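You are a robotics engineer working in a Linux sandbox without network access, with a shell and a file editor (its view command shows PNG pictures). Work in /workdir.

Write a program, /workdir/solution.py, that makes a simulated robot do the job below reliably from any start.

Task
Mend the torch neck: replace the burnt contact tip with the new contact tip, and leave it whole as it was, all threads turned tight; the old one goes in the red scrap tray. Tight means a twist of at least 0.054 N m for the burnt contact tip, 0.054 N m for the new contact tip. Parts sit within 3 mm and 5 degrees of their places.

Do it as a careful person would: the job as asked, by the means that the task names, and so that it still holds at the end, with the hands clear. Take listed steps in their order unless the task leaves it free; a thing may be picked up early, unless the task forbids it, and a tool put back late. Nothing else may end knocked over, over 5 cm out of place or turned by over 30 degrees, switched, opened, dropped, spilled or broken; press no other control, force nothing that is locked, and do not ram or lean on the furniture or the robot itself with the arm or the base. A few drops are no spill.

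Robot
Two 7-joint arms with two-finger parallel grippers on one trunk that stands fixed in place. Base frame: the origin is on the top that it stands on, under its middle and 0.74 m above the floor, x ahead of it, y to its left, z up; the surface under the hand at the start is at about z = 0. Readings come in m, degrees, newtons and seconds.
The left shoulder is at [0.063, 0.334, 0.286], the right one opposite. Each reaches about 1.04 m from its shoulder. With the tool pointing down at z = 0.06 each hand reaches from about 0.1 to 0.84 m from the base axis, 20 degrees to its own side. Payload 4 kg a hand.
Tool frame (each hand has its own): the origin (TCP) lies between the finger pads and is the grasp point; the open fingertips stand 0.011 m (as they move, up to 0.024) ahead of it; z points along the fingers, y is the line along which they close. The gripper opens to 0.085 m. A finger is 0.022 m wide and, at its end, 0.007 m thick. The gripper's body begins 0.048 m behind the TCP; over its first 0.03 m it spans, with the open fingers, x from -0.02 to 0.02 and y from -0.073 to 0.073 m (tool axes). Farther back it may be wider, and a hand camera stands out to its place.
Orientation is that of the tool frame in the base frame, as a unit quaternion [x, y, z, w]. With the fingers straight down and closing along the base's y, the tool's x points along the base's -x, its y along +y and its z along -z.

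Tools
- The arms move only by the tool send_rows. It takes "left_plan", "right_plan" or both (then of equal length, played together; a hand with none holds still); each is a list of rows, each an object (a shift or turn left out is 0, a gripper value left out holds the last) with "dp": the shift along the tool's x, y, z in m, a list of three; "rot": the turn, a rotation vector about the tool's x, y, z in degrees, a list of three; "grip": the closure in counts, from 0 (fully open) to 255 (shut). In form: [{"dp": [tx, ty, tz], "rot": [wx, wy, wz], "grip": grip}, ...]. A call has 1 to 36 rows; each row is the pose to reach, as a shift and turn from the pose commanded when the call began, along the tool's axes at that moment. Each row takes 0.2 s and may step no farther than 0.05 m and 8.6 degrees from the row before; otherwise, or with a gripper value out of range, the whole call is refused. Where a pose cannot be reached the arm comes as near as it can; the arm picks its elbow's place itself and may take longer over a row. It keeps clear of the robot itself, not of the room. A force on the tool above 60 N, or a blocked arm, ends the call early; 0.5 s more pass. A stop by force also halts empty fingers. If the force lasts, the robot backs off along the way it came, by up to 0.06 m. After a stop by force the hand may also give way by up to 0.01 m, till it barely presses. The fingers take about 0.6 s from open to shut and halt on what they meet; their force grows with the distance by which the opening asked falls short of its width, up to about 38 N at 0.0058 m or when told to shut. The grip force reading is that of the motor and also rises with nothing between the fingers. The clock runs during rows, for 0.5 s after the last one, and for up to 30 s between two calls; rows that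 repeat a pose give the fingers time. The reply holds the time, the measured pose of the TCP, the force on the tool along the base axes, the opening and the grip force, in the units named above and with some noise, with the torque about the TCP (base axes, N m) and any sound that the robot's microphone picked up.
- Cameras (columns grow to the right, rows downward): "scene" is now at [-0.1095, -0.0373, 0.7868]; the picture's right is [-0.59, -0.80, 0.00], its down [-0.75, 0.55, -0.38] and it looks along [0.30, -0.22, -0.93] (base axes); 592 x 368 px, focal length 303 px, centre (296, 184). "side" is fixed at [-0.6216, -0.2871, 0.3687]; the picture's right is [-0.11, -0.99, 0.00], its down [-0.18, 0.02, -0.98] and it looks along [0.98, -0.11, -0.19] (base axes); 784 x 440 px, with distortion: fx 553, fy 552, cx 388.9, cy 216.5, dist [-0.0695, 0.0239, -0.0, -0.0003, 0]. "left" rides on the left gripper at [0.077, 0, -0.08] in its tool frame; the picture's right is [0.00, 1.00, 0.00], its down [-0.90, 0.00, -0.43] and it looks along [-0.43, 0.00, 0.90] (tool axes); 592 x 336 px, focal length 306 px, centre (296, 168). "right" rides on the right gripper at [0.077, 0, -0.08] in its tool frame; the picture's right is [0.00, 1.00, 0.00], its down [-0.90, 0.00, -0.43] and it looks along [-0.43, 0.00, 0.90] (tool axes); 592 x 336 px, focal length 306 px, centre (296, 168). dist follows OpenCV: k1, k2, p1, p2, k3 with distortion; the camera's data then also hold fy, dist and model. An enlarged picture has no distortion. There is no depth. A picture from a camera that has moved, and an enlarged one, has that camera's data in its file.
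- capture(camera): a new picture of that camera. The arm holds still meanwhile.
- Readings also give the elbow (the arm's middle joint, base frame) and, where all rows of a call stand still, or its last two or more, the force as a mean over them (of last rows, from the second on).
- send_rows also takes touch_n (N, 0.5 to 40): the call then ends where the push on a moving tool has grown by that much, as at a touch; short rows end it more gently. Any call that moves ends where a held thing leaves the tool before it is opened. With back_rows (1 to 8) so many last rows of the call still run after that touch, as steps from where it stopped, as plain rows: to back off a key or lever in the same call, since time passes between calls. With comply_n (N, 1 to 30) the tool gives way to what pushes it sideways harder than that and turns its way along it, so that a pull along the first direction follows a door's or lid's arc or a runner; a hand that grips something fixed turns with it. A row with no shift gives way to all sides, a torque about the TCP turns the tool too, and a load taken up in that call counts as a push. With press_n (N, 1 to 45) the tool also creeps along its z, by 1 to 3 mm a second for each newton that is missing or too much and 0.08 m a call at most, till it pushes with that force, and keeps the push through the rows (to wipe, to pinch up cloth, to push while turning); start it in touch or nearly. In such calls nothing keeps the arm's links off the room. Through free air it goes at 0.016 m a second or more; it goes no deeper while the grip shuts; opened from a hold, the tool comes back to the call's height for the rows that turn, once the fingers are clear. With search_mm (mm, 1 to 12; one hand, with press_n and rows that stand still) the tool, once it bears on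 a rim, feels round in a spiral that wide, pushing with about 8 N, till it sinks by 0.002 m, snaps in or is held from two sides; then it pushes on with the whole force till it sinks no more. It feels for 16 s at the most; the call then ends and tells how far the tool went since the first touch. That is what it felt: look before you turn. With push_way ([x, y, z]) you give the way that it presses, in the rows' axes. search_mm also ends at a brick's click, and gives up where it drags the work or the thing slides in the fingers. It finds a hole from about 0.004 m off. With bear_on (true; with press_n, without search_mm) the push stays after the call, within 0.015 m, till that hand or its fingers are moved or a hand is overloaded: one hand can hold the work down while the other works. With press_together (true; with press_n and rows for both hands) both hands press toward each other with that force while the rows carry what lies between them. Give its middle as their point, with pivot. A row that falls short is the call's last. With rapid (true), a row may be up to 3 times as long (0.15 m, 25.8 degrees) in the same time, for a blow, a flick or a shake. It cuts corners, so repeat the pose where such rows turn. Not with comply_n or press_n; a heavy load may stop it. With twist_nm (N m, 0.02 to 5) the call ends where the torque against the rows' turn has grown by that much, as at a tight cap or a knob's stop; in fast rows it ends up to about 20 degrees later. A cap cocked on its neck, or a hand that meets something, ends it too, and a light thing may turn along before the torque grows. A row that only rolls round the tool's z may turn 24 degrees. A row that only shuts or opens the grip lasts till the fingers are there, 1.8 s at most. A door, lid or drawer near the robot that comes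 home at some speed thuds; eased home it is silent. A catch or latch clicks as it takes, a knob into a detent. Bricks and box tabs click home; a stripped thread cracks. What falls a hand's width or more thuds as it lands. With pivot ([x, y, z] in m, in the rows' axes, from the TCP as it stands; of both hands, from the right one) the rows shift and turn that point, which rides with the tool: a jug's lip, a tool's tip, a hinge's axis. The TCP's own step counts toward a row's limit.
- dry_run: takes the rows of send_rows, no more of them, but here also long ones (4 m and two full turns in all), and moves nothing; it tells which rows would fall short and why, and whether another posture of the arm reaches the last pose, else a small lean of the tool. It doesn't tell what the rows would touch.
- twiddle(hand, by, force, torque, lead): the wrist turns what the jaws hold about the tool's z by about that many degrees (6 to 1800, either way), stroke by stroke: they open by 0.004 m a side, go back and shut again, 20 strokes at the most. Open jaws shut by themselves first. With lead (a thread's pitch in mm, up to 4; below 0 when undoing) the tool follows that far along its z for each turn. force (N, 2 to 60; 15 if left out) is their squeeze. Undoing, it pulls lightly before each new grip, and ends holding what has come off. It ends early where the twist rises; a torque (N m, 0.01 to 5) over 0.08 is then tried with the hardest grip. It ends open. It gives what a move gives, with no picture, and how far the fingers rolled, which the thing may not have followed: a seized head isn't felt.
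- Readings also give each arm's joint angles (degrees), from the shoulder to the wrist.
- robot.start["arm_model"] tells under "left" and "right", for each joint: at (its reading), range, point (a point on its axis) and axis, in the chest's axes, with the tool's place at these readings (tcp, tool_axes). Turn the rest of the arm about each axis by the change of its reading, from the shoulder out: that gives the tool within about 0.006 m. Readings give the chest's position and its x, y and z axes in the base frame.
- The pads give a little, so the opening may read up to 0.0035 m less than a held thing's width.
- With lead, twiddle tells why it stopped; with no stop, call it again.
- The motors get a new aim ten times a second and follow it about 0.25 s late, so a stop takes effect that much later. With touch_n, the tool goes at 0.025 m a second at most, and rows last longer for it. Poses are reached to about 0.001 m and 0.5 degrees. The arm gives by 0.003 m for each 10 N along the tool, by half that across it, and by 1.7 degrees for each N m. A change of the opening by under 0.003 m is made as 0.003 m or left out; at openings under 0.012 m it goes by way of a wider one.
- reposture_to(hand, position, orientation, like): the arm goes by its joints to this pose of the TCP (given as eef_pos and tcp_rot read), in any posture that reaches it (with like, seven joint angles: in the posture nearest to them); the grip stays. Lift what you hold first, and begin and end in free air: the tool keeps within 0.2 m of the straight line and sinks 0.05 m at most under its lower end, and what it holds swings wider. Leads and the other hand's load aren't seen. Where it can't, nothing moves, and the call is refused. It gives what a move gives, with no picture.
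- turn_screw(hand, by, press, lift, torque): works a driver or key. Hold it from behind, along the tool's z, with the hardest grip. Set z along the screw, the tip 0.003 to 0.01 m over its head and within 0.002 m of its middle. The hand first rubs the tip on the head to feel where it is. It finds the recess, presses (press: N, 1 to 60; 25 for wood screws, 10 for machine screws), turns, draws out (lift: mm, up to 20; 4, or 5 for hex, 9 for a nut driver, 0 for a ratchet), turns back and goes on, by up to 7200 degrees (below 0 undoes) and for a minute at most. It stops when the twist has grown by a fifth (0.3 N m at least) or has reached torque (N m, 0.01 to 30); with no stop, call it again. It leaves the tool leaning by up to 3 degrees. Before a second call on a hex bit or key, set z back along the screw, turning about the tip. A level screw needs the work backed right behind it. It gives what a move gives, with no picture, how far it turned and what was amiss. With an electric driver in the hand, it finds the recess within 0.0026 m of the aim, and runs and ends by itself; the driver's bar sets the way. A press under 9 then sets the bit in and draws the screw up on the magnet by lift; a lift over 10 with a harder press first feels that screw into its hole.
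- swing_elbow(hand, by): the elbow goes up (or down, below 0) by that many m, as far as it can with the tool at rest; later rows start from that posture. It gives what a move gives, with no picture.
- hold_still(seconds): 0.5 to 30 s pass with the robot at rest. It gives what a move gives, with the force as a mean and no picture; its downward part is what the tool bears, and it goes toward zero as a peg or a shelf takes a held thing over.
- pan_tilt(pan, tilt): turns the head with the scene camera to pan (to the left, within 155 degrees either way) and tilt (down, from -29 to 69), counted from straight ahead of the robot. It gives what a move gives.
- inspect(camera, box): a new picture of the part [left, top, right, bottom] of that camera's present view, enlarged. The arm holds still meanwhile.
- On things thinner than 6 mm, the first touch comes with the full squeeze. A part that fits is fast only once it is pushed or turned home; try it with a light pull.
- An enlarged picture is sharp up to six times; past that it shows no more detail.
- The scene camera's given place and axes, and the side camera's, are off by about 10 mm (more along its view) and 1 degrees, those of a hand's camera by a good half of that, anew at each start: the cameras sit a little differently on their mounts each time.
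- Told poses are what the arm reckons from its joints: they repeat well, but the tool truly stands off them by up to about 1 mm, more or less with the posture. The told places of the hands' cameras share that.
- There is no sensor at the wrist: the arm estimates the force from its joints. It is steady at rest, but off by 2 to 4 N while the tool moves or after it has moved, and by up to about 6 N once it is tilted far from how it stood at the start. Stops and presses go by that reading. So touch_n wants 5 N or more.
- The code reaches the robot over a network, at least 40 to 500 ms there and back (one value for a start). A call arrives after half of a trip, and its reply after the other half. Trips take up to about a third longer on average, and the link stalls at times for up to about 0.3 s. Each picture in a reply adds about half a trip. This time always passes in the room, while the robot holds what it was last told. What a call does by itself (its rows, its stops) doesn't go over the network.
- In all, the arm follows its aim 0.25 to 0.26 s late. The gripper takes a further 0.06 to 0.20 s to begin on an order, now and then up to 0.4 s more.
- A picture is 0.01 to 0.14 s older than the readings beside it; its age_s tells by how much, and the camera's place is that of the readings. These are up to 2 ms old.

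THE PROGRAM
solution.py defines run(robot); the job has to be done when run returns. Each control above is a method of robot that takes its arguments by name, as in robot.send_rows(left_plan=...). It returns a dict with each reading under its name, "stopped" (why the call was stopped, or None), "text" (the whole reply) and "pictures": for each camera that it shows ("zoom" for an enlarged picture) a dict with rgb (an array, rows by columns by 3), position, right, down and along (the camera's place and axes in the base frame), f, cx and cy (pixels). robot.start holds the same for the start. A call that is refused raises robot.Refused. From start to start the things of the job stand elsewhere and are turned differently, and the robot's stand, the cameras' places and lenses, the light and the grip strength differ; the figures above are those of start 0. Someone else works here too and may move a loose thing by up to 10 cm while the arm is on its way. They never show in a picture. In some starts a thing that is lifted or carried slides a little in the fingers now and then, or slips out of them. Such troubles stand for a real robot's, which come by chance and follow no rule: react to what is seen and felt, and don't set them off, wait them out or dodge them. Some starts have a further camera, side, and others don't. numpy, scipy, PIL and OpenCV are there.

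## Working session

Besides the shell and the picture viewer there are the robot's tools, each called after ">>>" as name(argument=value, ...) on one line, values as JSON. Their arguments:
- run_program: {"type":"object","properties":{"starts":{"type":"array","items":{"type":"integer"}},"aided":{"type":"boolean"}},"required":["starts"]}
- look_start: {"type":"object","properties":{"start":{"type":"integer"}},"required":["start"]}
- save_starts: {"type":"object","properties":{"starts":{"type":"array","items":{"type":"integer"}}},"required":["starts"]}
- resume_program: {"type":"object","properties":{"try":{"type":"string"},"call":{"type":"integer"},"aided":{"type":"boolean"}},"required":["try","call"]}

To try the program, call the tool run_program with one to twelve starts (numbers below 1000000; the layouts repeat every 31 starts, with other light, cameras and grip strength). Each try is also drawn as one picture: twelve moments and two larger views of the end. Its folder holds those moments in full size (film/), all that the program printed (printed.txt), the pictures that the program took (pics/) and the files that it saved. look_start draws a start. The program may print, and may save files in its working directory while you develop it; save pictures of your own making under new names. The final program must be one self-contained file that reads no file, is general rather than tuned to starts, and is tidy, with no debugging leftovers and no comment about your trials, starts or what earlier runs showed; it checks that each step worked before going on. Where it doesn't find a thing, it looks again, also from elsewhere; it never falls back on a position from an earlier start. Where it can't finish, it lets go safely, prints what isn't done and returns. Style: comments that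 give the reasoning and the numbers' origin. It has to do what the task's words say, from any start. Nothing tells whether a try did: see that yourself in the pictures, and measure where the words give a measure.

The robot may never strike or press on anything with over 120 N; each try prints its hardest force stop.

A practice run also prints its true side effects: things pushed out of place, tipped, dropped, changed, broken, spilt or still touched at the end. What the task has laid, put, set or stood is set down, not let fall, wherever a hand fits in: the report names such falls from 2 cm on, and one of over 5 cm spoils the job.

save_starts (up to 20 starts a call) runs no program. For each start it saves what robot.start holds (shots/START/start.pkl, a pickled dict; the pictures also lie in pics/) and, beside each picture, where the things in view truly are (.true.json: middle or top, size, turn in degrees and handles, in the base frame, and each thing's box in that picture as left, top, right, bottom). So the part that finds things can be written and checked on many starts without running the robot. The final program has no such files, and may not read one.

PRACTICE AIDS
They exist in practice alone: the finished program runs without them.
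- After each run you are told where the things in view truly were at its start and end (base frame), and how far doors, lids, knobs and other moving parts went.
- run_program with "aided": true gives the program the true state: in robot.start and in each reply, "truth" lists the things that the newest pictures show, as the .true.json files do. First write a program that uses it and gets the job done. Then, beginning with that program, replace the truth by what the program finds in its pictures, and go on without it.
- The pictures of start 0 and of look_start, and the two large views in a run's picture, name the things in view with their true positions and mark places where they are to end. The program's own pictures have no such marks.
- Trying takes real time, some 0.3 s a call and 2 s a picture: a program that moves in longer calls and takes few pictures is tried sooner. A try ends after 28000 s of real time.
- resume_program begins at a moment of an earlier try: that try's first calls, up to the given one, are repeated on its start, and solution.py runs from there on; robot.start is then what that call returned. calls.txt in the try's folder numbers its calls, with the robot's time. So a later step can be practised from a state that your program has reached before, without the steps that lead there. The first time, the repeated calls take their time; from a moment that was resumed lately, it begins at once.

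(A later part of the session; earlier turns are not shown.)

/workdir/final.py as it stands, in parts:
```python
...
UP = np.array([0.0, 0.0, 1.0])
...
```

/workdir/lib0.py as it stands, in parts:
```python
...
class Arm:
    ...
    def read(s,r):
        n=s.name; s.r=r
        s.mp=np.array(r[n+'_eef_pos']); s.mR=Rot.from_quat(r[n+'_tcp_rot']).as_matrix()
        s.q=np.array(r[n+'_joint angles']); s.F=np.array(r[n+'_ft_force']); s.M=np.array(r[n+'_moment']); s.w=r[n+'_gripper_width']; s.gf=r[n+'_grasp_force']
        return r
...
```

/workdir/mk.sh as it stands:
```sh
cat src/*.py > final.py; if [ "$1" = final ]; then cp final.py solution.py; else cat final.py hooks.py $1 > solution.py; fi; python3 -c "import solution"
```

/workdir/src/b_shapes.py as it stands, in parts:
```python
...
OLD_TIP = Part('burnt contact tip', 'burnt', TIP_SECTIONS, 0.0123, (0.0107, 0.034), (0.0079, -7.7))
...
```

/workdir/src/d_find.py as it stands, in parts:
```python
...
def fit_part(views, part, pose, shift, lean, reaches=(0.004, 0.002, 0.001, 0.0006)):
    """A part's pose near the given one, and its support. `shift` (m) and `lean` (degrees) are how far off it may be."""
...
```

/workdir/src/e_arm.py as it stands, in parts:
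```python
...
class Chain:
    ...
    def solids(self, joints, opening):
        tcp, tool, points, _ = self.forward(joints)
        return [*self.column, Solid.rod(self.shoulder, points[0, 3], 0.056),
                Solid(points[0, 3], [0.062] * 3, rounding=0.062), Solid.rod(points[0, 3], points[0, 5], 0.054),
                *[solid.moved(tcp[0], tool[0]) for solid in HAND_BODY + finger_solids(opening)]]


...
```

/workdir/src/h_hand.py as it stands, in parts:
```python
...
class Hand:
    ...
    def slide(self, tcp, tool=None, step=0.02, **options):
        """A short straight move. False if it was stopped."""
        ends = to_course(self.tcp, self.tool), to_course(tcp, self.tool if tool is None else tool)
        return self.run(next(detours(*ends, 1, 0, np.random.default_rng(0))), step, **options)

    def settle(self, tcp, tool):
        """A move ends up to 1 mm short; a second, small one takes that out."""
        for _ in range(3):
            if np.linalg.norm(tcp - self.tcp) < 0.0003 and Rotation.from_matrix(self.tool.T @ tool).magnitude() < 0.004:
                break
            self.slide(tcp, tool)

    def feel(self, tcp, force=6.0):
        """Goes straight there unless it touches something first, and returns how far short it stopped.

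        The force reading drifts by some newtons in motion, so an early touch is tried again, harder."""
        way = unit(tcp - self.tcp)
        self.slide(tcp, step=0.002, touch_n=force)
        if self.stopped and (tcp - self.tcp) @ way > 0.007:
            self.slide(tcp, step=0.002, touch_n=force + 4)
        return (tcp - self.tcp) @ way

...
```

```bash
cd /workdir && cat src/i_job.py
```

```text
# ---------------------------------------------------------------- the job

class Job:
    def __init__(self, robot):
        self.robot, self.bench, self.hand = robot, Bench(), None
        self.chains = {side: Chain(robot.start, side) for side in ('left', 'right')}
        self.scene_tint, self.scene_shift = bench_tint(robot.start['pictures']['scene']), np.zeros(3)

    # ---- looking round

    def arm_solids(self, side, reply):
        return self.chains[side].solids(np.radians(reply[side + '_joint angles']), reply[side + '_gripper_width'])

    def scene_view(self, picture, reply):
        if self.scene_tint is None:
            self.scene_tint = bench_tint(picture)
        view = View(picture, (0.18, 0.3) if self.scene_tint is None else self.scene_tint)
        view.position += self.scene_shift
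        view.screens = [solid.grown(0.006) for solid in POLE + self.arm_solids('left', reply) + self.arm_solids('right', reply)]
        return view

    def scene_views(self, pan, around=None):
        """The head's picture with this pan, and an enlarged one round a point."""
        reply = self.robot.pan_tilt(pan=float(np.clip(pan, -150, 150)), tilt=68)
        views = [self.scene_view(self.robot.capture(camera='scene')['pictures']['scene'], reply)]
        if around is not None:
            zoom = self.robot.inspect(camera='scene', box=views[0].window(around, 0.24))
            views.append(self.scene_view(zoom['pictures']['zoom'], reply))
        return views

    def pan_toward(self, point):
        return bearing(point[:2] - HEAD[1].centre[:2])

    def survey(self):
        bench, start = self.bench, self.robot.start
        views = [self.scene_view(start['pictures']['scene'], start)]
        clamp = find_clamp(views)
        for pan in (0, -50, 50, -100, 100):
            if clamp is None:
                clamp = find_clamp(self.scene_views(pan))
        if clamp is None:
            raise Setback("didn't find the torch neck in its clamp")

        # An arm can't point down within 0.25 m of its own shoulder, so the farther one works.
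        side, idle = ('left', 'right') if clamp[1] < 0 else ('right', 'left')
        self.hand = Hand(self.robot, side, bench)
        bench.robot = POLE + HEAD + self.arm_solids(idle, self.park(idle))
        pan = self.pan_toward(clamp)
        views = self.scene_views(pan + 75) + self.scene_views(pan - 75) + self.scene_views(pan, clamp * [1, 1, 0])
        closer = find_clamp(views[-2:])
        bench.clamp = clamp if closer is None else closer
        bench.leaflet, bench.tray = find_leaflet(views[:3], bench.clamp), find_tray(views[-2:])
        bench.wall_off(self.arm_solids(side, start))
        bench.parts[NOZZLE] = NOZZLE.standing(bench.clamp, NOZZLE_SEAT)
        bench.overviews = views

    def park(self, side):
        """Turns the idle arm out to its own side, upper arm upright, so that it is slim and out of the way."""
        joints = [-90, -5, 0, 95, 0, 90, self.robot.start[side + '_joint angles'][6]]
        tcp, tool, _, _ = self.chains[side].forward(np.radians(joints))
        try:
            return self.robot.reposture_to(hand=side, position=list(tcp[0]), like=joints,
                                           orientation=list(Rotation.from_matrix(tool[0]).as_quat()))
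        except self.robot.Refused:
            return self.robot.hold_still(seconds=0.5)

    def yaw_spans(self, tcp, opening, span, *without):
        """Yaws from which the upright hand can turn left by `span` degrees at this point, roomiest first."""
        yaws = np.arange(0, 360, 10)
        tools = np.array([pointing_down(yaw) for yaw in yaws])
        gaps = room(self.hand.chain, self.bench.solids(*without), np.tile(tcp, (len(yaws), 1)), tools, [opening], 0.03)
        least = np.min([np.roll(gaps, -k) for k in range(span // 10 + 1)], axis=0)
        return [(yaws[i], least[i]) for i in np.argsort(-least) if least[i] > 0.002]

    def start_turn(self, hover, point, opening, span, *without):
        """Brings the upright hand to where it can turn by `span` (to the left above 0) within its last joint's range."""
        hand = self.hand
        tools = [(pointing_down(yaw + max(0, -span)), gap) for yaw, gap in self.yaw_spans(point, opening, abs(span), *without)]
        roll = hand.roll_sense() * np.radians(span)
        tools = [(tool, gap) for tool, gap in tools if abs(hand.joints_near(point, tool)[6] + roll) < 2.95]
        tools.sort(key=lambda option: hand.effort(hover, option[0]) - 60 * min(option[1], 0.015))
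        return hand.go_to_one(((hover, tool, point) for tool, _ in tools), 'turn the wrist over the neck',
                              suits=lambda joints: abs(joints[6] + roll) < 3.0)[1]

    def calibrate(self):
        """Measures the clamp and the hand camera's mount together, then the things round the clamp."""
        bench, hand = self.bench, self.hand
        torch, overviews, close_ups = bench.clamp * [1, 1, 0], [], []
        yaw = bearing(self.start_turn(torch + 0.29 * UP, torch + 0.29 * UP, FULL_OPENING, 130)[:, 0])
        for more, height in ((0, 0.29), (65, 0.21), (130, 0.29)):
            if more and not hand.go(torch + height * UP, pointing_down(yaw + more)):
                raise Setback('found no way to look at the clamp')
            overviews.append(hand.overview(calibrated=False))
            close_ups.append(hand.close_up(torch + 0.06 * UP, 0.095, calibrated=False))
        rough = search(close_ups, clamp_template, pose_grid(bench.clamp, 0.024, 0.008, bench.clamp[2] + np.array([-5, 0, 5])), 0.008, 5)[0]
        error, clamp, support = calibrate(close_ups, rough)
        if support < 0.6:
            raise Setback("couldn't measure the clamp")
        hand.camera_error = error

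        # The head's camera is off by some 15 mm; the clamp shows by how much.
        shift = (clamp - bench.clamp) * [1, 1, 0]
        self.scene_shift += shift
        for view in bench.overviews:
            view.position += shift
        overviews = [view.remounted(error) for view in overviews]
        bench.clamp, bench.overviews = clamp, bench.overviews + overviews
        bench.parts[NOZZLE] = NOZZLE.standing(clamp, NOZZLE_SEAT)
        bench.holder, bench.tray = find_holder(overviews), find_tray(bench.overviews)
        if bench.leaflet is not None:
            bench.leaflet += shift
            self.refine_leaflet(bench.overviews)
        bench.map_spots(hand.chain.column)

    def refine_leaflet(self, views):
        near = pose_grid(self.bench.leaflet, 0.02, 0.01, self.bench.leaflet[2] + np.arange(-6, 7, 3))
        self.bench.leaflet = search(views, leaflet_template, near, 0.01, 3)[0]

    # ---- finding loose parts

    def candidates(self, part, views):
        """Points where these views show a patch that could be the part, and that no known thing accounts for."""
        bench, points = self.bench, []
        others = bench.standing_screens() + [solid.grown(0.004) for other, pose in bench.parts.items()
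                                             if other is not part for solid in other.solids_at(pose)]
        for view in views:
            points += [point for point in view.blobs(part.look, part.lying_height, *part.patch)
                       if np.linalg.norm(point[:2] - bench.clamp[:2]) < 0.55 and not hidden(point, view.position, others)]
        return distinct(points, 0.025)

    def sight(self, part, point):
        """An enlarged picture of the point from where the hand is, and the part's pose if it is there."""
        view = self.hand.close_up(point, 0.75 * part.length)
        view.screens += self.bench.standing_screens()
        pose, support = recognise(view, part, point, self.bench.floor_at(point))
        return (pose, view) if support > 0.5 else (None, view)

    def locate(self, part):
        """Finds a loose part: where it last was, then wherever a picture hints at it, then all round the clamp."""
        bench, hand = self.bench, self.hand
        last = bench.parts.pop(part, None)
        centre = bench.clamp * [1, 1, 0] if last is None else last[0] * [1, 1, 0]

        def places():
            if last is None:
                yield from self.candidates(part, bench.overviews[::-1])[:3]
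            yield centre
            yield from self.candidates(part, self.scene_views(self.pan_toward(centre), centre))[:3]
            unseen = bench.spots
            while len(unseen):
                place = unseen[np.argmin(np.abs(np.linalg.norm(unseen - centre, axis=1) - 0.15))]
                unseen = unseen[np.linalg.norm(unseen - place, axis=1) > 0.17]
                yield place

        tried = []
        for place in itertools.islice(places(), 16):
            try:
                hand.look_at(place, 0.22)
            except Setback:
                continue
            overview = hand.overview()
            points = sorted(self.candidates(part, [overview]), key=lambda point: np.linalg.norm(point - place))
            for point in [p for p in points if sum(np.linalg.norm(p - q) < 0.02 for q in tried) < 2][:2]:
                tried.append(point)
                pose, view = self.sight(part, point)
                if pose is not None:
                    bench.overviews.append(overview)
                    bench.parts[part], self.sightings = pose, [view]
                    return
        raise Setback(f"didn't find the {part.name}")

    def look_again(self, part):
        """Another view of a part from where the hand is. False if it is no longer where it was."""
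        pose = self.bench.parts[part]
        view = self.hand.close_up(pose[0], 0.75 * part.length)
        view.screens += self.bench.standing_screens()
        if view.shows(np.vstack(part.outline(pose, any_frame(pose[1])[:, 0])[-1][1])).mean() < 0.3:
            return True
        alone, support = fit_part([view], part, pose, (0.003, 0.003, 0.001), 4)
        if support < 0.45:
            return False
        if np.linalg.norm(alone[0] - pose[0]) > 0.004 or angle_between(alone[1], pose[1]) > 6:
            self.sightings = []
        self.sightings.append(view)
        self.bench.parts[part] = fit_part(self.sightings, part, alone, 0.002, 4, (0.002, 0.001, 0.0006))[0]
        return True

    # ---- taking and setting down

    def approach(self, part, tcp, tool, opening, length):
        """The roomier way in to a grip: along the fingers, or down within the plane of the pads."""
        down = unit(UP - tool[:, 1] * tool[2, 1])
        hovers = [tcp - length * tool[:, 2], tcp + length * down]
        gaps = [clearance(self.bench.solids(part), hand_skins(opening), np.linspace(tcp, hover, 8)[1:],
                          np.tile(tool, (7, 1, 1)), 0.008).min() for hover in hovers]
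        return hovers[int(gaps[1] > gaps[0] + 0.001)]

    def take(self, part, grips):
        """Takes a part with the first grip (tcp, tool, hold) that the arm can reach, and lifts it off."""
        bench, hand = self.bench, self.hand
        upright = bench.parts[part][1][2] > 0.9
        length = 0.08 if upright and part is NOZZLE else 0.045
        hand.set_opening(grips[0][2].opening)
        hover, tool, tcp, hold = hand.go_to_one(
            ((self.approach(part, tcp, tool, hold.opening, length), tool, tcp, hold) for tcp, tool, hold in grips),
            f'take the {part.name}')
        hand.set_opening(hold.opening)

        # Someone may have moved it while the arm was on its way.
        before = bench.parts[part]
        if not self.look_again(part) or np.linalg.norm(bench.parts[part][0] - before[0]) > 0.006:
            raise Setback(f'the {part.name} is no longer where it was')
        after = bench.parts[part]
        swing = np.eye(3) if upright else turn(UP, bearing(after[1]) - bearing(before[1]))
        back = swing @ (hover - tcp)
        tcp, tool = after[0] + swing @ (tcp - before[0]), swing @ tool
        hand.slide(tcp + back * 0.018 / length, tool) if not upright else hand.slide(tcp + back * 0.7, tool)
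        hand.settle(tcp + back * (0.018 / length if not upright else 0.7), tool)
        if hand.feel(tcp, 8) > 0.003 or not hand.grasp(part, hold):
            hand.slide(hover)
            raise Setback(f'missed the {part.name}')
        return back

    def set_down(self, options, purpose):
        """Lowers the held part by feel at the first (tcp, tool) that the arm can reach, and lets go."""
        hand = self.hand
        hover, tool, tcp = hand.go_to_one(((tcp + 0.03 * UP, tool, tcp) for tcp, tool in options), purpose)
        self.lower(tcp, tool)

    def lower(self, tcp, tool):
        hand = self.hand
        hand.slide(tcp + 0.012 * UP, tool)
        if hand.feel(tcp - 0.005 * UP) > 0.014:
            hand.slide(hand.tcp + 0.03 * UP)
            raise Setback(f'something lies where the {hand.part.name} was to go')
        part = hand.part
        hand.release()
        hand.slide(self.approach(part, hand.tcp, hand.tool, round(hand.width, 3), 0.05 if part is not NOZZLE else 0.075))

    def ranked(self, turns, least=0.003, plenty=0.012):
        """Poses with enough room, the handiest first."""
        turns = [(tcp, tool, self.hand.effort(tcp, tool) - 80 * min(gap, plenty)) for gap, tcp, tool in turns if gap > least]
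        return [(tcp, tool) for tcp, tool, _ in sorted(turns, key=lambda option: option[2])]

    def neck_holds(self, part, pose):
        """The slanted holds with which the hand has room to stand this part upright there."""
        solids = self.bench.solids(part)
        return [hold for hold in slanted_holds(part) if best_turns(self.hand.chain, solids, hold, pose)[0][0] > 0.01][:4]

    def lay_out(self, part, holds):
        """Lays the held part on the open bench so that one of these holds can take it."""
        hand = self.hand
        solids = self.bench.solids()

        def options():
            for pose, _ in itertools.islice(staging_poses(hand.chain, self.bench, part, holds, hand.tcp), 0, 600, 3):
                # The part may roll about its axis, so the hand needn't keep the lean it took it with.
                frames = np.array([turn(pose[1], spin) @ frame(pose[1], UP) for spin in range(-40, 41, 4)])
                tcp, tool = hand.hold.at(pose[0], frames)
                i = np.argmin(np.abs(tool[:, 2, 1]) if hand.hold.width < part.length else tool[:, 2, 2])
                if room(hand.chain, solids, tcp[i, None], tool[i, None], [hand.hold.opening])[0] > 0.008:
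                    yield tcp[i], tool[i]
        self.set_down(options(), f'lay out the {part.name}')

    def fetch_lying(self, part, goal):
        """Takes a lying part so that it can be stood upright at the goal; from a tight place, by way of an open one."""
        bench, hand = self.bench, self.hand
        holds = self.neck_holds(part, goal)
        if not holds:
            raise Setback(f'found no room to stand the {part.name} upright')
        for _ in range(3):
            pose, solids = bench.parts[part], bench.solids(part)
            grips = [(gap - 0.001 * rank - 0.03 * abs(tool[2, 1]), tcp, tool, hold) for rank, hold in enumerate(holds)
                     for gap, tcp, tool in best_turns(hand.chain, solids + [BENCH.grown(-0.002)], hold, pose, 0.012) if gap > 0.006]
            if grips:
                back = self.take(part, [grip[1:] for grip in sorted(grips, key=lambda grip: -grip[0])])
                hand.slide(hand.tcp + 0.7 * back)
                return
            self.lift_out(part)
            self.lay_out(part, holds)
            self.locate(part)
        raise Setback(f"couldn't get the right grip on the {part.name}")

    def lift_out(self, part):
        """Takes a lying part any way that works."""
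        bench, hand = self.bench, self.hand
        if bench.gap_at(bench.parts[part][0], part) < 0.05:
            hand.look_at(bench.parts[part][0], 0.2, self.sightings)
            if not self.look_again(part):
                raise Setback(f'the {part.name} is no longer where it was')
        grips = free_grips(hand.chain, [BENCH] + bench.solids(part), part, bench.parts[part])
        if not grips:
            raise Setback(f'found no room to grip the {part.name}')
        grips.sort(key=lambda grip: 0.002 * hand.effort(*grip[1:3]) - grip[0])
        back = self.take(part, [grip[1:] for grip in grips])
        hand.slide(hand.tcp + 0.7 * back)

    def take_upright(self, part):
        hold = top_hold(part)
        pose = self.bench.parts[part][0], UP
        turns = self.ranked(best_turns(self.hand.chain, self.bench.solids(part), hold, pose))
        if not turns:
            raise Setback(f'found no room to grip the {part.name}')
        self.take(part, [(tcp, tool, hold) for tcp, tool in turns[::2]])

    # ---- the steps

    def nozzle_spots(self):
        """Where the nozzle can stand: near the torch, but clear of all that the hand has yet to do there."""
        bench, hand, hold = self.bench, self.hand, top_hold(NOZZLE)
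        goal = NEW_TIP.standing(bench.clamp, TIP_LOOSE)
        holds = self.neck_holds(NEW_TIP, goal)
        spots = bench.open_spots(0.035, NOZZLE)
        worth = -np.linalg.norm(spots[:, :2] - bench.clamp[:2], axis=1)
        busy = [goal[0], bench.parts[NEW_TIP][0]] if NEW_TIP in bench.parts else [goal[0]]
        for (middle, axis), _ in itertools.islice(staging_poses(hand.chain, bench, NEW_TIP, holds, busy[-1]), 1):
            busy += [middle, middle + 0.05 * axis]
        for point in busy:
            worth += 3 * np.minimum(np.linalg.norm(spots[:, :2] - point[:2], axis=1), 0.11)
        for spot in distinct(spots[np.argsort(-worth)], 0.03):
            yield from self.ranked(best_turns(hand.chain, bench.solids(NOZZLE), hold, NOZZLE.standing(spot)), 0.012)[:3:2]

    def take_off_nozzle(self):
        bench, hand = self.bench, self.hand
        self.sightings = []
        self.take_upright(NOZZLE)
        # It lets go of its seat at about 8 N within the first centimetre, and must then clear the tip.
        hand.slide(hand.tcp + 0.02 * UP, step=0.004)
        hand.slide(hand.tcp + (TIP_SEAT + OLD_TIP.length + 0.012 - NOZZLE_SEAT - 0.02) * UP)
        bench.parts[OLD_TIP] = OLD_TIP.standing(bench.clamp, TIP_SEAT)
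        self.set_down(self.nozzle_spots(), 'stand the nozzle on the bench')

    def grip_for_turning(self, part, way):
        """Brings the open jaws round a tip in the neck, with room for strokes of 120 degrees."""
        hand, hold = self.hand, top_hold(part)
        point = self.bench.parts[part][0] + hold.tcp[2] * UP
        hand.set_opening(hold.opening)
        tool = self.start_turn(point + 0.045 * UP, point, 0.022, 130 * way, part)
        return point, tool, hold

    def twiddle(self, **how):
        self.hand.note(self.robot.twiddle(hand=self.hand.side, force=20, **how))
        return self.hand.reply['text']

    def unscrew(self):
        hand = self.hand
        point, tool, hold = self.grip_for_turning(OLD_TIP, 1)
        hand.settle(point + 0.03 * UP, tool)
        if hand.feel(point, 8) > 0.003:
            raise Setback('the jaws met something on the way to the burnt tip')
        # The thread is 5 mm long, or three and a half turns; five are plenty.
        if 'come off its thread' not in self.twiddle(by=-1800, lead=-PITCH_MM) or not hand.grasp(OLD_TIP, hold):
            hand.slide(point + 0.045 * UP)
            raise Setback("the burnt tip didn't come off")
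        hand.slide(hand.tcp + 0.02 * UP, step=0.005)

    def tray_options(self):
        """Tool poses that put the held tip on the tray's floor; the hand leans where the arm needs it to."""
        bench, hand = self.bench, self.hand
        leans = [np.eye(3)] + [turn(level(way), lean) for lean in (12, 24, 36, 48) for way in range(0, 360, 30)]
        tools = np.array([lean @ pointing_down(yaw) for lean in leans for yaw in range(0, 360, 30)])
        body = np.vstack(hand.skins()[-len(hand.part.solids):]) @ tools.transpose(0, 2, 1)
        tcps = bench.tray * [1, 1, 0] - body.mean(1) * [1, 1, 0] + np.outer(TRAY_FLOOR - body[..., 2].min(1), UP)
        gaps = room(hand.chain, bench.solids(), tcps + 0.002 * UP, tools, [hand.hold.opening])
        return self.ranked(zip(gaps, tcps, tools))[::3]

    def scrap(self):
        bench, hand = self.bench, self.hand
        for _ in range(3):
            if bench.tray is None:
                raise Setback("didn't find the scrap tray")
            expected = bench.tray
            _, tool, tcp = hand.go_to_one(((tcp + 0.06 * UP, tool, tcp) for tcp, tool in self.tray_options()), 'the scrap tray')
            bench.tray = find_tray([hand.overview()])
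            if bench.tray is not None and np.linalg.norm(bench.tray[:2] - expected[:2]) < 0.012:
                self.lower(tcp + (bench.tray - expected) * [1, 1, 0], tool)
                return
        raise Setback('the scrap tray keeps moving')

    def measure_hold(self):
        """Where the held part really sits in the fingers."""
        hand = self.hand
        middle, axis = hand.part_pose()
        view = hand.close_up(middle, 0.03)
        (seen_middle, seen_axis), support = fit_part([view], hand.part, (middle, axis), 0.002, 4)
        axes = frame(seen_axis, (hand.tool @ hand.hold.tool.T)[:, 0])
        if support > 0.45:
            hand.hold = Hold((hand.tcp - seen_middle) @ axes, axes.T @ hand.tool, hand.hold.opening, hand.hold.width)
        return support

    def insert(self):
        bench, hand = self.bench, self.hand
        goal = NEW_TIP.standing(bench.clamp, TIP_LOOSE)
        turns = self.ranked(best_turns(hand.chain, bench.solids(), hand.hold, goal), plenty=0.018)
        _, tool, tcp = hand.go_to_one(((tcp + 0.025 * UP, tool, tcp) for tcp, tool in turns[::2]), 'the neck')
        axes = frame(UP, (tool @ hand.hold.tool.T)[:, 0])
        for height in (0.012, 0.007):
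            self.measure_hold()
            tcp, tool = hand.hold.at(goal[0], axes)
            hand.settle(tcp + height * UP, tool)
        self.measure_hold()
        short = hand.feel(tcp - 0.003 * UP)
        hand.close_up(goal[0] - 0.02 * UP, 0.03)
        hand.release()
        hand.close_up(goal[0] - 0.02 * UP, 0.03)
        hand.slide(hand.tcp + 0.04 * UP)

    def tighten(self):
        bench, hand = self.bench, self.hand
        bench.parts[NEW_TIP] = NEW_TIP.standing(bench.clamp, TIP_LOOSE)
        point, tool, hold = self.grip_for_turning(NEW_TIP, -1)
        hand.close_up(bench.parts[NEW_TIP][0], 0.03)
        hand.settle(point + 0.03 * UP, tool)
        if hand.feel(point, 8) > 0.003:
            raise Setback('the jaws met something on the way to the new tip')
        self.twiddle(by=1800, lead=PITCH_MM, torque=0.1)
        hand.slide(point + 0.045 * UP)
        bench.parts[NEW_TIP] = NEW_TIP.standing(bench.clamp, TIP_SEAT)
        hand.close_up(bench.parts[NEW_TIP][0], 0.03)

    def refit_nozzle(self):
        bench, hand = self.bench, self.hand
        self.sightings = []
        self.take_upright(NOZZLE)
        hand.slide(hand.tcp + 0.02 * UP)
        seat = NOZZLE.standing(bench.clamp, NOZZLE_SEAT)
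        above = (TIP_SEAT + NEW_TIP.length + 0.012 - NOZZLE_SEAT) * UP
        turns = self.ranked(best_turns(hand.chain, bench.solids(NEW_TIP), hand.hold, seat))
        _, tool, tcp = hand.go_to_one(((tcp + above, tool, tcp) for tcp, tool in turns[::2]), 'the neck')
        hand.settle(tcp + above, tool)
        hand.close_up(hand.part_pose()[0], 0.05)
        hand.feel(tcp, 8)
        hand.feel(tcp - 0.004 * UP, 20)
        hand.release()
        hand.slide(hand.tcp + 0.08 * UP)
        hand.close_up(seat[0], 0.05)

    def do(self):
        self.survey()
        self.calibrate()
        self.locate(NEW_TIP)
        self.take_off_nozzle()
        self.unscrew()
        self.scrap()
        self.locate(NEW_TIP)
        self.fetch_lying(NEW_TIP, NEW_TIP.standing(self.bench.clamp, TIP_LOOSE))
        self.insert()
        self.tighten()
        self.refit_nozzle()


def run(robot):
    Job(robot).do()
```

View /workdir/start0/pics/000_scene.png

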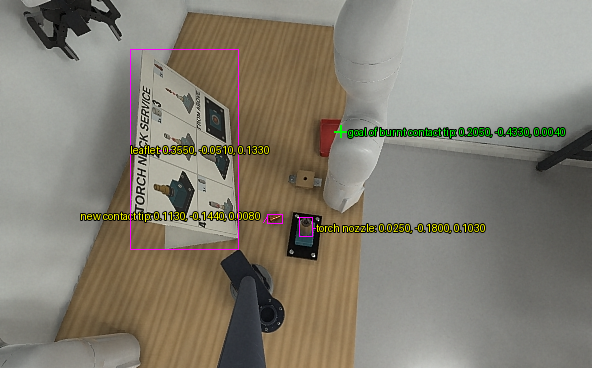

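```bash
cd /workdir && cat runs/017_start62/printed.txt | cut -c1-260; cat last.py
```

```text
> do
> survey
> park
  [1] 5s reposture_to 0  [ 0.5427 -0.0291  0.2959] [ -0.1  -0.1 180. ] w 0.0853 F [-0.1, 0.0, 0.1] q [ 33  43  -8  44   6  92 141]
< park 0.0 
> scene_views
  [3] capture scene
< scene_views 0.0 
> scene_views
  [5] capture scene
< scene_views 0.0 
> scene_views
  [7] capture scene
  [8] inspect scene
< scene_views 0.1 
< survey 1.1 
> calibrate
> start_turn
> go
  [10] 19s send_rows 19 {} [ 0.0235 -0.1723  0.2903] [ 0.   0.3 79.7] w 0.0853 F [0.8, 2.3, 0.8] q [ 72  32 -38  72  19  82 171]
< go 0.4 True
< start_turn 0.5 
  [12] capture left
  [14] inspect left
> go
  [16] 24s send_rows 9 {} [ 0.0233 -0.1719  0.2098] [  0.1  -0.1 145. ] w 0.0853 F [0.0, 1.2, 1.6] q [ 81  33 -22  82  13  67 111]
< go 0.0 True
  [18] capture left
  [20] inspect left
> go
  [22] 30s send_rows 12 {} [ 0.0234 -0.1719  0.2901] [  -0.1   -0.1 -150. ] w 0.0853 F [-0.6, 2.4, -0.3] q [89 28 -8 73  4 79 53]
< go 0.3 True
  [24] capture left
  [26] inspect left
   cal [-3.1882  5.4416  4.9909] [-0.2716  0.1061  0.105 ] [  0.0245  -0.1811 134.9278] 0.946
> refine_leaflet
< refine_leaflet 0.1 
< calibrate 2.0 
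> locate new contact tip
> look_at
> go
  [28] 36s send_rows 6 {} [ 0.1199 -0.1398  0.1365] [  -0.1   -0.  -150.1] w 0.0853 F [-1.1, 0.1, 1.8] q [79 33 -5 96  4 52 64]
< go 0.1 True
< look_at 0.2 
  [30] capture left
> sight new contact tip
  [32] inspect left
   fit new contact tip 1 [ 0.113  -0.1446  0.0075] tilt 98.0 to -102 sup 0.97 moved [ 0.   0.  -0.2] TRUE [0.113, -0.144, 0.008] 98
< sight 0.7 
< locate 0.9 
> take_off_nozzle
> take_upright nozzle
> take nozzle
  [33] 40s send_rows 1 {} [ 0.1199 -0.1393  0.1361] [  -0.1   -0.1 -150. ] w 0.0443 F [-0.9, 1.4, 0.9] q [79 33 -5 96  4 52 64]
> go
  [35] 42s send_rows 5 {} [ 0.025  -0.1814  0.1894] [   0.3    0.1 -150. ] w 0.0443 F [-0.1, 1.7, 0.4] q [90 34 -7 82  4 64 53]
< go 0.4 True
> look_again nozzle
  [37] inspect left
   fit nozzle 1 [ 0.0255 -0.1808  0.1029] tilt 1.4 to -122 sup 0.77 moved [ 1.   0.3 -0.1] TRUE [0.025, -0.18, 0.103] 0
   fit nozzle 1 [ 0.0257 -0.1805  0.1028] tilt 1.9 to -123 sup 0.77 moved [ 0.2  0.3 -0.1] TRUE [0.025, -0.18, 0.103] 0
< look_again 0.0 True
  [38] 44s send_rows 2 {} [ 0.0266 -0.1803  0.1642] [  -0.4    0.2 -150. ] w 0.0443 F [0.1, 1.1, 2.2] q [89 35 -7 86  4 59 53]
  [39] 45s send_rows 1 {} [ 0.0246 -0.1802  0.1638] [  -0.1   -0.1 -150. ] w 0.0443 F [-1.4, 2.5, 2.5] q [90 35 -7 85  5 60 52]
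  [40] 46s send_rows 1 {} [ 0.026  -0.1806  0.1644] [   0.2    0.2 -150.1] w 0.0443 F [0.2, 3.3, 1.0] q [89 35 -7 85  4 60 53]
  [41] 47s send_rows 1 {} [ 0.0258 -0.1811  0.1642] [  -0.1   -0.1 -150. ] w 0.0443 F [0.6, 2.8, 0.2] q [90 35 -7 85  5 60 52]
  [42] 53s send_rows 29 {'touch_n': 8} [ 0.0258 -0.1799  0.1074] [   0.1   -0.2 -150. ] w 0.0443 F [0.6, 0.1, 0.8] q [90 39 -6 89  5 52 52]
  [43] 55s send_rows 1 {} [ 0.0259 -0.1802  0.1077] [  -0.1   -0.1 -150. ] w 0.0289 F [0.4, 0.9, 1.1] q [90 39 -6 89  5 52 52]
< take 0.5 
< take_upright 0.5 
  [44] 57s send_rows 6 {} [ 0.0259 -0.1798  0.1281] [  -0.1   -0.1 -150. ] w 0.0289 F [-0.6, 1.6, 0.4] q [90 38 -6 88  5 54 52] heard: pop
  [45] 58s send_rows 4 {} [ 0.0255 -0.1805  0.1962] [  -0.1   -0.1 -150. ] w 0.0289 F [0.7, 1.2, -1.2] q [90 33 -6 83  4 65 53]
> set_down
> neck_holds new contact tip
< neck_holds 0.1 
~~~~~^^^^^^^^^^^^^^^^^^^^^^^^^^^^^^^^^^^^^^^^^^^^^^^^^^^^^^^^^^^^^^^
  File "solution.py", line 1006, in staging_poses
    gaps = np.max([room(chain, bench.solids(part), *hold.at(middles, frames), [hold.opening], 0.025) for hold in holds], axis=0)
    return _wrapreduction(a, np.maximum, 'max', axis, None, out,
                          keepdims=keepdims, initial=initial, where=where)
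    return ufunc.reduce(obj, axis, dtype, out, **passkwargs)
           ~~~~~~~~~~~~^^^^^^^^^^^^^^^^^^^^^^^^^^^^^^^^^^^^^
ValueError: zero-size array to reduction operation maximum which has no identity

END 58.4 s 45 calls; cpu 5
import sys,glob
from vis import *
# usage: last.py rundir cols scale [pattern] [from] [to]
D=sys.argv[1]; pat=sys.argv[4] if len(sys.argv)>4 else '*'
fs=[f for f in sorted(glob.glob(f'{D}/pics/*{pat}*.png'.replace('***','*'))) if '/000_' not in f]
a=int(sys.argv[5]) if len(sys.argv)>5 else 0; b=int(sys.argv[6]) if len(sys.argv)>6 else None
fs=fs[a:b]; print(len(fs))
mont([load(f)['rgb'] for f in fs],'v/a.png',int(sys.argv[2]),float(sys.argv[3]),[f.split('/')[-1] for f in fs])
```

```bash
cd /workdir && cat > solution.py <<'EOF'
import numpy as np
from scipy.spatial.transform import Rotation
np.set_printoptions(precision=1, suppress=True, linewidth=200)
def run(robot):
    r = robot.hold_still(seconds=0.5)
    p0 = np.array(r['left_eef_pos']); R = Rotation.from_quat(r['left_tcp_rot'])
    def show(tag, r, cmd):
        p = np.array(r['left_eef_pos'])
        print(tag, round(r['time_s'],1), 'err', (p-p0-cmd)*1e3, 'rot', (Rotation.from_quat(r['left_tcp_rot'])*R.inv()).as_rotvec(degrees=True), r['left_ft_force'])
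    cmd = np.zeros(3)
    for i in range(2): show('still', robot.hold_still(seconds=1.0), cmd)
    for i in range(2): show('zero', robot.send_rows(left_plan=[{}]), cmd)
    def mv(d, n=1, extra=0, **k):
        nonlocal cmd
        d = np.array(d)*1e-3; cmd = cmd + d
        rows = [{'dp': list(R.inv().apply(d)*(i+1)/n)} for i in range(n)]
        show(f'mv {d*1e3} n{n} x{extra} {k}', robot.send_rows(left_plan=rows+rows[-1:]*extra, **k), cmd)
    for d in ([1,0,0],[-1,0,0],[0,1,0],[0,-1,0]):
        mv(d); show('   still', robot.hold_still(seconds=1.0), cmd)
    for d in ([1,0,0],[-1,0,0],[0,1,0],[0,-1,0]):
        mv(d,1,6)
    for d in ([10,0,0],[-10,0,0],[0,10,0],[0,-10,0],[0,0,10],[0,0,-10]):
        mv(d); show('   still', robot.hold_still(seconds=1.0), cmd)
    for d in ([10,0,0],[-10,0,0],[0,10,0],[0,-10,0],[0,0,10],[0,0,-10]):
        mv(d,5,0,touch_n=10); show('   still', robot.hold_still(seconds=1.0), cmd)
EOF
```

```text
(no output)
```

>>> resume_program(try="017_start62", call=38)

```text
start 62: the program ran to its end; ended at 102 s after 41 calls; force stops 0; side effects: none; picture: runs/018_start62/film.png
truly, at the start (base frame, m): new contact tip middle [0.113, -0.144, 0.008], turned -159.0 degrees; torch nozzle middle [0.025, -0.18, 0.103], turned -45.0 degrees; scrap top [0.205, -0.433, 0.004], turned -39.0 degrees; leaflet middle [0.355, -0.051, 0.133], turned -28.0 degrees; red scrap tray middle [0.205, -0.433, 0.013], turned -39.0 degrees
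truly, at the end (base frame, m): new contact tip middle [0.113, -0.144, 0.008], turned -159.0 degrees; torch nozzle middle [0.025, -0.18, 0.103], turned -45.0 degrees; scrap top [0.205, -0.433, 0.004], turned -39.0 degrees; red scrap tray middle [0.205, -0.433, 0.013], turned -39.0 degrees; leaflet middle [0.355, -0.051, 0.133], turned -28.0 degrees; star knob middle [-0.194, 0.138, 0.016], turned -45.0 degrees
n1 x0 {} 55.9 err [-0.4 -0.4  0.2] rot [0. 0. 0.] [0.5, 0.9, 2.2]
   still 57.5 err [-0.3 -0.5  0.2] rot [0. 0. 0.] [0.8, 0.8, 2.1]
mv [ 0. -1.  0.] n1 x0 {} 58.3 err [0.2 0.  0.4] rot [0. 0. 0.] [0.9, 0.7, 1.6]
   still 59.9 err [0.1 0.1 0.3] rot [0. 0. 0.] [0.9, 0.7, 1.7]
mv [1. 0. 0.] n1 x6 {} 62.0 err [-0.8  0.1  0.3] rot [0. 0. 0.] [0.9, 0.7, 1.7]
mv [-1.  0.  0.] n1 x6 {} 64.0 err [0.1 0.1 0.3] rot [0. 0. 0.] [1.0, 0.7, 1.6]
mv [0. 1. 0.] n1 x6 {} 66.0 err [-0.6 -0.1  0.6] rot [0. 0. 0.] [-0.8, -0.3, 0.9]
mv [ 0. -1.  0.] n1 x6 {} 68.0 err [0.4 0.1 0.9] rot [0. 0. 0.] [-1.2, -0.1, 0.0]
mv [10.  0.  0.] n1 x0 {} 68.8 err [-0.5 -0.2  0.5] rot [0. 0. 0.] [-1.2, 1.8, -0.9]
   still 70.4 err [-0.4 -0.2  0.4] rot [0. 0. 0.] [-1.2, 1.8, -0.8]
mv [-10.   0.   0.] n1 x0 {} 71.2 err [-0.8  0.   0.6] rot [0. 0. 0.] [0.2, 2.0, 0.9]
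   still 72.8 err [-0.5  0.   0.5] rot [0. 0. 0.] [0.2, 2.2, 0.9]
mv [ 0. 10.  0.] n1 x0 {} 73.6 err [-0.3  0.4  1.1] rot [-0.1 -0.1  0. ] [0.7, 0.6, 1.0]
   still 75.2 err [-0.4  0.2  0.6] rot [0. 0. 0.] [1.3, 0.5, 1.0]
mv [  0. -10.   0.] n1 x0 {} 76.0 err [ 0.1 -0.1  1. ] rot [0. 0. 0.] [0.1, 2.7, 0.4]
   still 77.6 err [0.  0.2 1.1] rot [0. 0. 0.] [0.1, 2.8, 0.5]
mv [ 0.  0. 10.] n1 x0 {} 78.4 err [-0.4  0.1  1.1] rot [0. 0. 0.] [1.2, 2.4, 1.1]
   still 80.0 err [-0.3  0.2  0.8] rot [0. 0. 0.] [1.2, 2.5, 1.0]
mv [  0.   0. -10.] n1 x0 {} 80.8 err [-0.3  0.   0.3] rot [0. 0. 0.] [-1.2, 2.3, 1.7]
   still 82.4 err [-0.3  0.   0.6] rot [0. 0. 0.] [-1.3, 2.1, 1.8]
mv [10.  0.  0.] n5 x0 {'touch_n': 10} 84.0 err [-0.1  0.6  0.3] rot [0. 0. 0.] [0.1, 1.1, 1.9]
   still 85.6 err [-0.2  0.6  0.4] rot [0. 0. 0.] [0.0, 1.1, 1.9]
mv [-10.   0.   0.] n5 x0 {'touch_n': 10} 87.2 err [-0.5 -0.2  0.2] rot [-0.  -0.  -0.1] [1.6, 1.5, 1.5]
   still 88.8 err [-0.3 -0.2  0.2] rot [0. 0. 0.] [1.7, 1.4, 1.4]
mv [ 0. 10.  0.] n5 x0 {'touch_n': 10} 90.5 err [ 0.  -0.2  1.1] rot [0. 0. 0.] [0.4, 1.4, 1.5]
   still 92.0 err [-0.1 -0.3  0.9] rot [0. 0. 0.] [0.3, 1.5, 1.5]
mv [  0. -10.   0.] n5 x0 {'touch_n': 10} 93.8 err [-0.1 -0.1  0.5] rot [0. 0. 0.] [0.0, 2.0, 1.7]
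   still 95.4 err [-0.1  0.   0.6] rot [0. 0. 0.] [0.1, 1.9, 1.7]
mv [ 0.  0. 10.] n5 x0 {'touch_n': 10} 97.0 err [-0.1 -0.2  1. ] rot [0. 0. 0.] [0.7, 0.3, 1.1]
   still 98.6 err [-0.1 -0.1  0.7] rot [0. 0. 0.] [0.6, 0.2, 1.0]
mv [  0.   0. -10.] n5 x0 {'touch_n': 10} 100.2 err [-0.2 -0.1  0.1] rot [0. 0. 0.] [1.8, 1.3, 2.7]
   still 101.8 err [-0.3 -0.2  0.5] rot [0. 0. 0.] [1.8, 1.2, 2.9]
```

```bash
cd /workdir && cat runs/018_start62/printed.txt | head -12
```

```text
still 47.1 err [0.  0.  0.1] rot [0. 0. 0.] [0.1, 1.3, 2.4]
still 48.7 err [0.  0.  0.1] rot [0. 0. 0.] [0.1, 1.4, 2.3]
zero 49.5 err [0.  0.  0.1] rot [0. 0. 0.] [0.2, 1.3, 2.2]
zero 50.3 err [0.  0.  0.1] rot [0. 0. 0.] [0.2, 1.4, 2.2]
mv [1. 0. 0.] n1 x0 {} 51.1 err [-1.   0.   0.1] rot [0. 0. 0.] [0.1, 1.3, 2.3]
   still 52.7 err [-1.  0.  0.] rot [0. 0. 0.] [0.2, 1.4, 2.2]
mv [-1.  0.  0.] n1 x0 {} 53.5 err [0. 0. 0.] rot [0. 0. 0.] [0.2, 1.4, 2.1]
   still 55.1 err [0.  0.  0.1] rot [0. 0. 0.] [0.2, 1.3, 2.3]
mv [0. 1. 0.] n1 x0 {} 55.9 err [-0.4 -0.4  0.2] rot [0. 0. 0.] [0.5, 0.9, 2.2]
   still 57.5 err [-0.3 -0.5  0.2] rot [0. 0. 0.] [0.8, 0.8, 2.1]
mv [ 0. -1.  0.] n1 x0 {} 58.3 err [0.2 0.  0.4] rot [0. 0. 0.] [0.9, 0.7, 1.6]
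   still 59.9 err [0.1 0.1 0.3] rot [0. 0. 0.] [0.9, 0.7, 1.7]
```

```bash
cd /workdir && python3 - <<'EOF'
import re
p='src/h_hand.py'; s=open(p).read()
a=s.index('    def settle('); b=s.index('    def feel(')
s=s[:a]+s[b:]
open(p,'w').write(s)
p='src/i_job.py'; s=open(p).read()
s=s.replace("""        hand.slide(tcp + back * 0.018 / length, tool) if not upright else hand.slide(tcp + back * 0.7, tool)
        hand.settle(tcp + back * (0.018 / length if not upright else 0.7), tool)
""","""        hand.slide(tcp + back * (0.7 if upright else 0.5), tool, step=0.005)
""")
s=s.replace("hand.settle(point + 0.03 * UP, tool)","hand.slide(point + 0.03 * UP, tool, step=0.005)")
s=s.replace("hand.settle(tcp + height * UP, tool)","hand.slide(tcp + height * UP, tool, step=0.003)")
s=s.replace("hand.settle(tcp + above, tool)","hand.slide(tcp + above - 0.006 * UP, tool, step=0.003)")
s=s.replace("        solids = self.bench.solids(part)\n        return [hold for hold in slanted","        solids = self.bench.solids(part, OLD_TIP)\n        return [hold for hold in slanted")
s=s.replace("alone, support = fit_part([view], part, pose, (0.003, 0.003, 0.001), 4)","lean = 0.1 if pose[1][2] > 0.9 else 4\n        alone, support = fit_part([view], part, pose, (0.003, 0.003, 0.001), lean)")
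s=s.replace("fit_part(self.sightings, part, alone, 0.002, 4, (0.002, 0.001, 0.0006))","fit_part(self.sightings, part, alone, 0.002, lean, (0.002, 0.001, 0.0006))")
open(p,'w').write(s)
EOF
sh mk.sh
```

```text
(no output)
```

>>> run_program(starts=[62,66], aided=true)

```text
start 62: the program ran to its end; ended at 158 s after 56 calls; force stops 0; side effects: none; picture: runs/019_start62/film.png
truly, at the start (base frame, m): new contact tip middle [0.113, -0.144, 0.008], turned -159.0 degrees; torch nozzle middle [0.025, -0.18, 0.103], turned -45.0 degrees; scrap top [0.205, -0.433, 0.004], turned -39.0 degrees; leaflet middle [0.355, -0.051, 0.133], turned -28.0 degrees; red scrap tray middle [0.205, -0.433, 0.013], turned -39.0 degrees
truly, at the end (base frame, m): new contact tip middle [0.113, -0.144, 0.008], turned -159.0 degrees; torch nozzle middle [0.214, -0.31, 0.039], turned -5.0 degrees; burnt contact tip middle [0.025, -0.18, 0.123], turned 173.0 degrees; scrap top [0.205, -0.433, 0.004], turned -39.0 degrees; red scrap tray middle [0.205, -0.433, 0.013], turned -39.0 degrees; leaflet middle [0.355, -0.051, 0.133], turned -28.0 degrees; star knob middle [-0.194, 0.138, 0.016], turned -45.0 degrees
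neck_holds 0.1 
> go
  [44] 63s send_rows 15 {} [ 0.2144 -0.312   0.0748] [   0.    -0.  -110.1] w 0.0289 F [1.5, -0.4, -0.8] q [79 60  6 50 -6 70 37]
< go 1.2 True
> lower
  [45] 64s send_rows 1 {} [ 0.2145 -0.3102  0.0563] [  -0.2    0.  -110.1] w 0.0289 F [-1.2, -0.3, 0.8] q [79 61  6 52 -6 67 37]
  [46] 66s send_rows 9 {'touch_n': 6.0} [ 0.2141 -0.3112  0.0451] [   0.    -0.  -110.1] w 0.0289 F [0.6, 1.9, 3.4] q [79 62  6 52 -6 66 37] stopped in row 8 (left hand): the force on the tool changed by as much as was asked; the commanded pose now lies on the row's line, as far along as the tool got
  [48] 68s send_rows 1 {} [ 0.2141 -0.3112  0.0451] [   0.    -0.  -110.1] w 0.0443 F [0.7, 1.9, 3.1] q [79 62  6 52 -6 66 37]
  [49] 70s send_rows 4 {} [ 0.2144 -0.3108  0.1208] [  -0.2    0.  -110.1] w 0.0443 F [0.0, 1.2, 1.2] q [78 58  6 48 -5 75 36]
< lower 0.0 
< set_down 3.3 
< take_off_nozzle 4.0 
> unscrew
> grip_for_turning burnt contact tip
  [50] 71s send_rows 1 {} [ 0.2141 -0.3108  0.1205] [   0.    -0.  -110.1] w 0.0265 F [-1.0, 1.3, 1.5] q [78 58  6 48 -5 75 36]
> start_turn burnt contact tip
> go
  [52] 78s send_rows 26 {} [ 0.0242 -0.1811  0.1797] [-0.1  0.1 89.8] w 0.0265 F [0.8, 2.8, 1.6] q [ 75  38 -33  83  22  65 159]
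< go 1.4 True
< start_turn 1.5 
< grip_for_turning 1.5 
  [53] 80s send_rows 3 {} [ 0.0251 -0.1806  0.1655] [ 0.1 -0.2 90. ] w 0.0265 F [-0.8, 1.3, 0.7] q [ 75  39 -33  84  23  64 158]
  [54] 83s send_rows 15 {'touch_n': 8} [ 0.0246 -0.1809  0.1361] [ 0.1 -0.2 90. ] w 0.0265 F [0.5, 0.0, 0.6] q [ 75  41 -32  86  24  59 157]
  [55] 157s twiddle 0 {'hand': 'left', 'force': 20, 'by': -1800, 'lead': -1.5} [ 0.0254 -0.1809  0.142 ] [ -0.1   0.6 -49.9] w 0.0189 F [0.1, 1.5, 1.8] q [ 92  36  -2  87   0  56 -44] fingers rolled: -940.0 strokes: 6
  [56] 158s send_rows 2 {} [ 0.0241 -0.1799  0.1805] [ -0.1   0.6 -50.1] w 0.0189 F [-0.3, 1.1, 1.2] q [ 92  34  -2  84   1  62 -44]
Traceback (most recent call last):
  File "solution.py", line 1713, in run
    try: _run(_spy)
         ~~~~^^^^^^
  File "solution.py", line 1663, in run
    Job(robot).do()
    ~~~~~~~~~~~~~^^
  File "solution.py", line 1693, in g
    r = f(self, *a, **k)
  File "solution.py", line 1653, in do
    self.unscrew()
    ~~~~~~~~~~~~^^
  File "solution.py", line 1693, in g
    r = f(self, *a, **k)
  File "solution.py", line 1564, in unscrew
    raise Setback("the burnt tip didn't come off")
<run_path>.Setback: the burnt tip didn't come off

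END 158.3 s 56 calls; cpu 10

start 66: the program ran to its end; ended at 75 s after 50 calls; force stops 0; side effects: tn nozzle is still touched; picture: runs/019_start66/film.png
truly, at the start (base frame, m): new contact tip middle [0.189, -0.073, 0.008], turned -179.0 degrees; torch nozzle middle [0.11, -0.155, 0.103], turned 90.0 degrees; scrap top [0.047, 0.183, 0.004], turned 89.0 degrees
truly, at the end (base frame, m): gas diffuser middle [0.11, -0.155, 0.091], turned 90.0 degrees; new contact tip middle [0.189, -0.073, 0.008], turned -179.0 degrees; torch nozzle middle [0.18, -0.245, 0.068], turned 87.0 degrees; burnt contact tip middle [0.11, -0.155, 0.119], turned 90.0 degrees; scrap top [0.047, 0.183, 0.004], turned 89.0 degrees; star knob middle [0.04, -0.535, 0.016], turned 90.0 degrees; clamp bar middle [0.04, -0.61, 0.007], turned 88.0 degrees; leaflet middle [-0.176, -0.068, 0.133], turned 90.0 degrees
 -129]
  [40] 59s send_rows 1 {} [ 0.1094 -0.1551  0.1091] [-0.3  0.5 60.1] w 0.0301 F [-1.0, 0.9, 2.0] q [  98   37   22   95  -18   51 -129]
< take 0.6 
< take_upright 0.6 
  [41] 61s send_rows 5 {} [ 0.1097 -0.1549  0.1295] [-0.3  0.5 60.1] w 0.0301 F [0.7, 0.7, -1.2] q [  98   36   23   94  -17   54 -129] heard: pop
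  [42] 63s send_rows 4 {} [ 0.1092 -0.155   0.1972] [-0.4  0.4 60.1] w 0.0301 F [0.6, 0.7, -0.5] q [  99   30   24   89  -14   64 -132]
> set_down
> neck_holds new contact tip
< neck_holds 0.1 
> go
  [44] 67s send_rows 7 {} [ 0.1806 -0.2451  0.0734] [ 0.3 -0.1 60. ] w 0.0301 F [0.1, 0.2, -0.5] q [  89   52   21   73  -19   59 -125]
< go 0.5 True
> lower
  [45] 68s send_rows 1 {} [ 0.1783 -0.2452  0.0569] [-0.3  0.2 60.1] w 0.0301 F [0.6, 0.2, -0.6] q [  88   52   20   74  -20   57 -125]
  [46] 70s send_rows 9 {'touch_n': 6.0} [ 0.1791 -0.245   0.0546] [-0.3  0.2 60. ] w 0.0301 F [0.2, 1.0, 0.7] q [  88   53   20   74  -20   56 -125] stopped in row 5 (left hand): the force on the tool changed by as much as was asked; the commanded pose now lies on the row's line, as far along as the tool got
  [48] 73s send_rows 8 {'touch_n': 10.0} [ 0.1791 -0.2449  0.0546] [-0.3  0.2 60. ] w 0.0301 F [0.2, 1.1, 0.7] q [  88   53   20   74  -20   56 -125] stopped in row 5 (left hand): the force on the tool changed by as much as was asked; the commanded pose now lies on the row's line, as far along as the tool got
  [50] 75s send_rows 2 {} [ 0.179  -0.2458  0.0843] [ 0.1 -0.2 60. ] w 0.0301 F [0.8, 1.8, -1.6] q [  89   50   21   73  -18   60 -126]
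^^^
  File "solution.py", line 1663, in run
    Job(robot).do()
    ~~~~~~~~~~~~~^^
  File "solution.py", line 1693, in g
    r = f(self, *a, **k)
  File "solution.py", line 1652, in do
    self.take_off_nozzle()
    ~~~~~~~~~~~~~~~~~~~~^^
  File "solution.py", line 1693, in g
    r = f(self, *a, **k)
  File "solution.py", line 1541, in take_off_nozzle
    self.set_down(self.nozzle_spots(), 'stand the nozzle on the bench')
    ~~~~~~~~~~~~~^^^^^^^^^^^^^^^^^^^^^^^^^^^^^^^^^^^^^^^^^^^^^^^^^^^^^^
  File "solution.py", line 1693, in g
    r = f(self, *a, **k)
  File "solution.py", line 1438, in set_down
    self.lower(tcp, tool)
    ~~~~~~~~~~^^^^^^^^^^^
  File "solution.py", line 1693, in g
    r = f(self, *a, **k)
  File "solution.py", line 1445, in lower
    raise Setback(f'something lies where the {hand.part.name} was to go')
<run_path>.Setback: something lies where the nozzle was to go

END 75.0 s 50 calls; cpu 7
```

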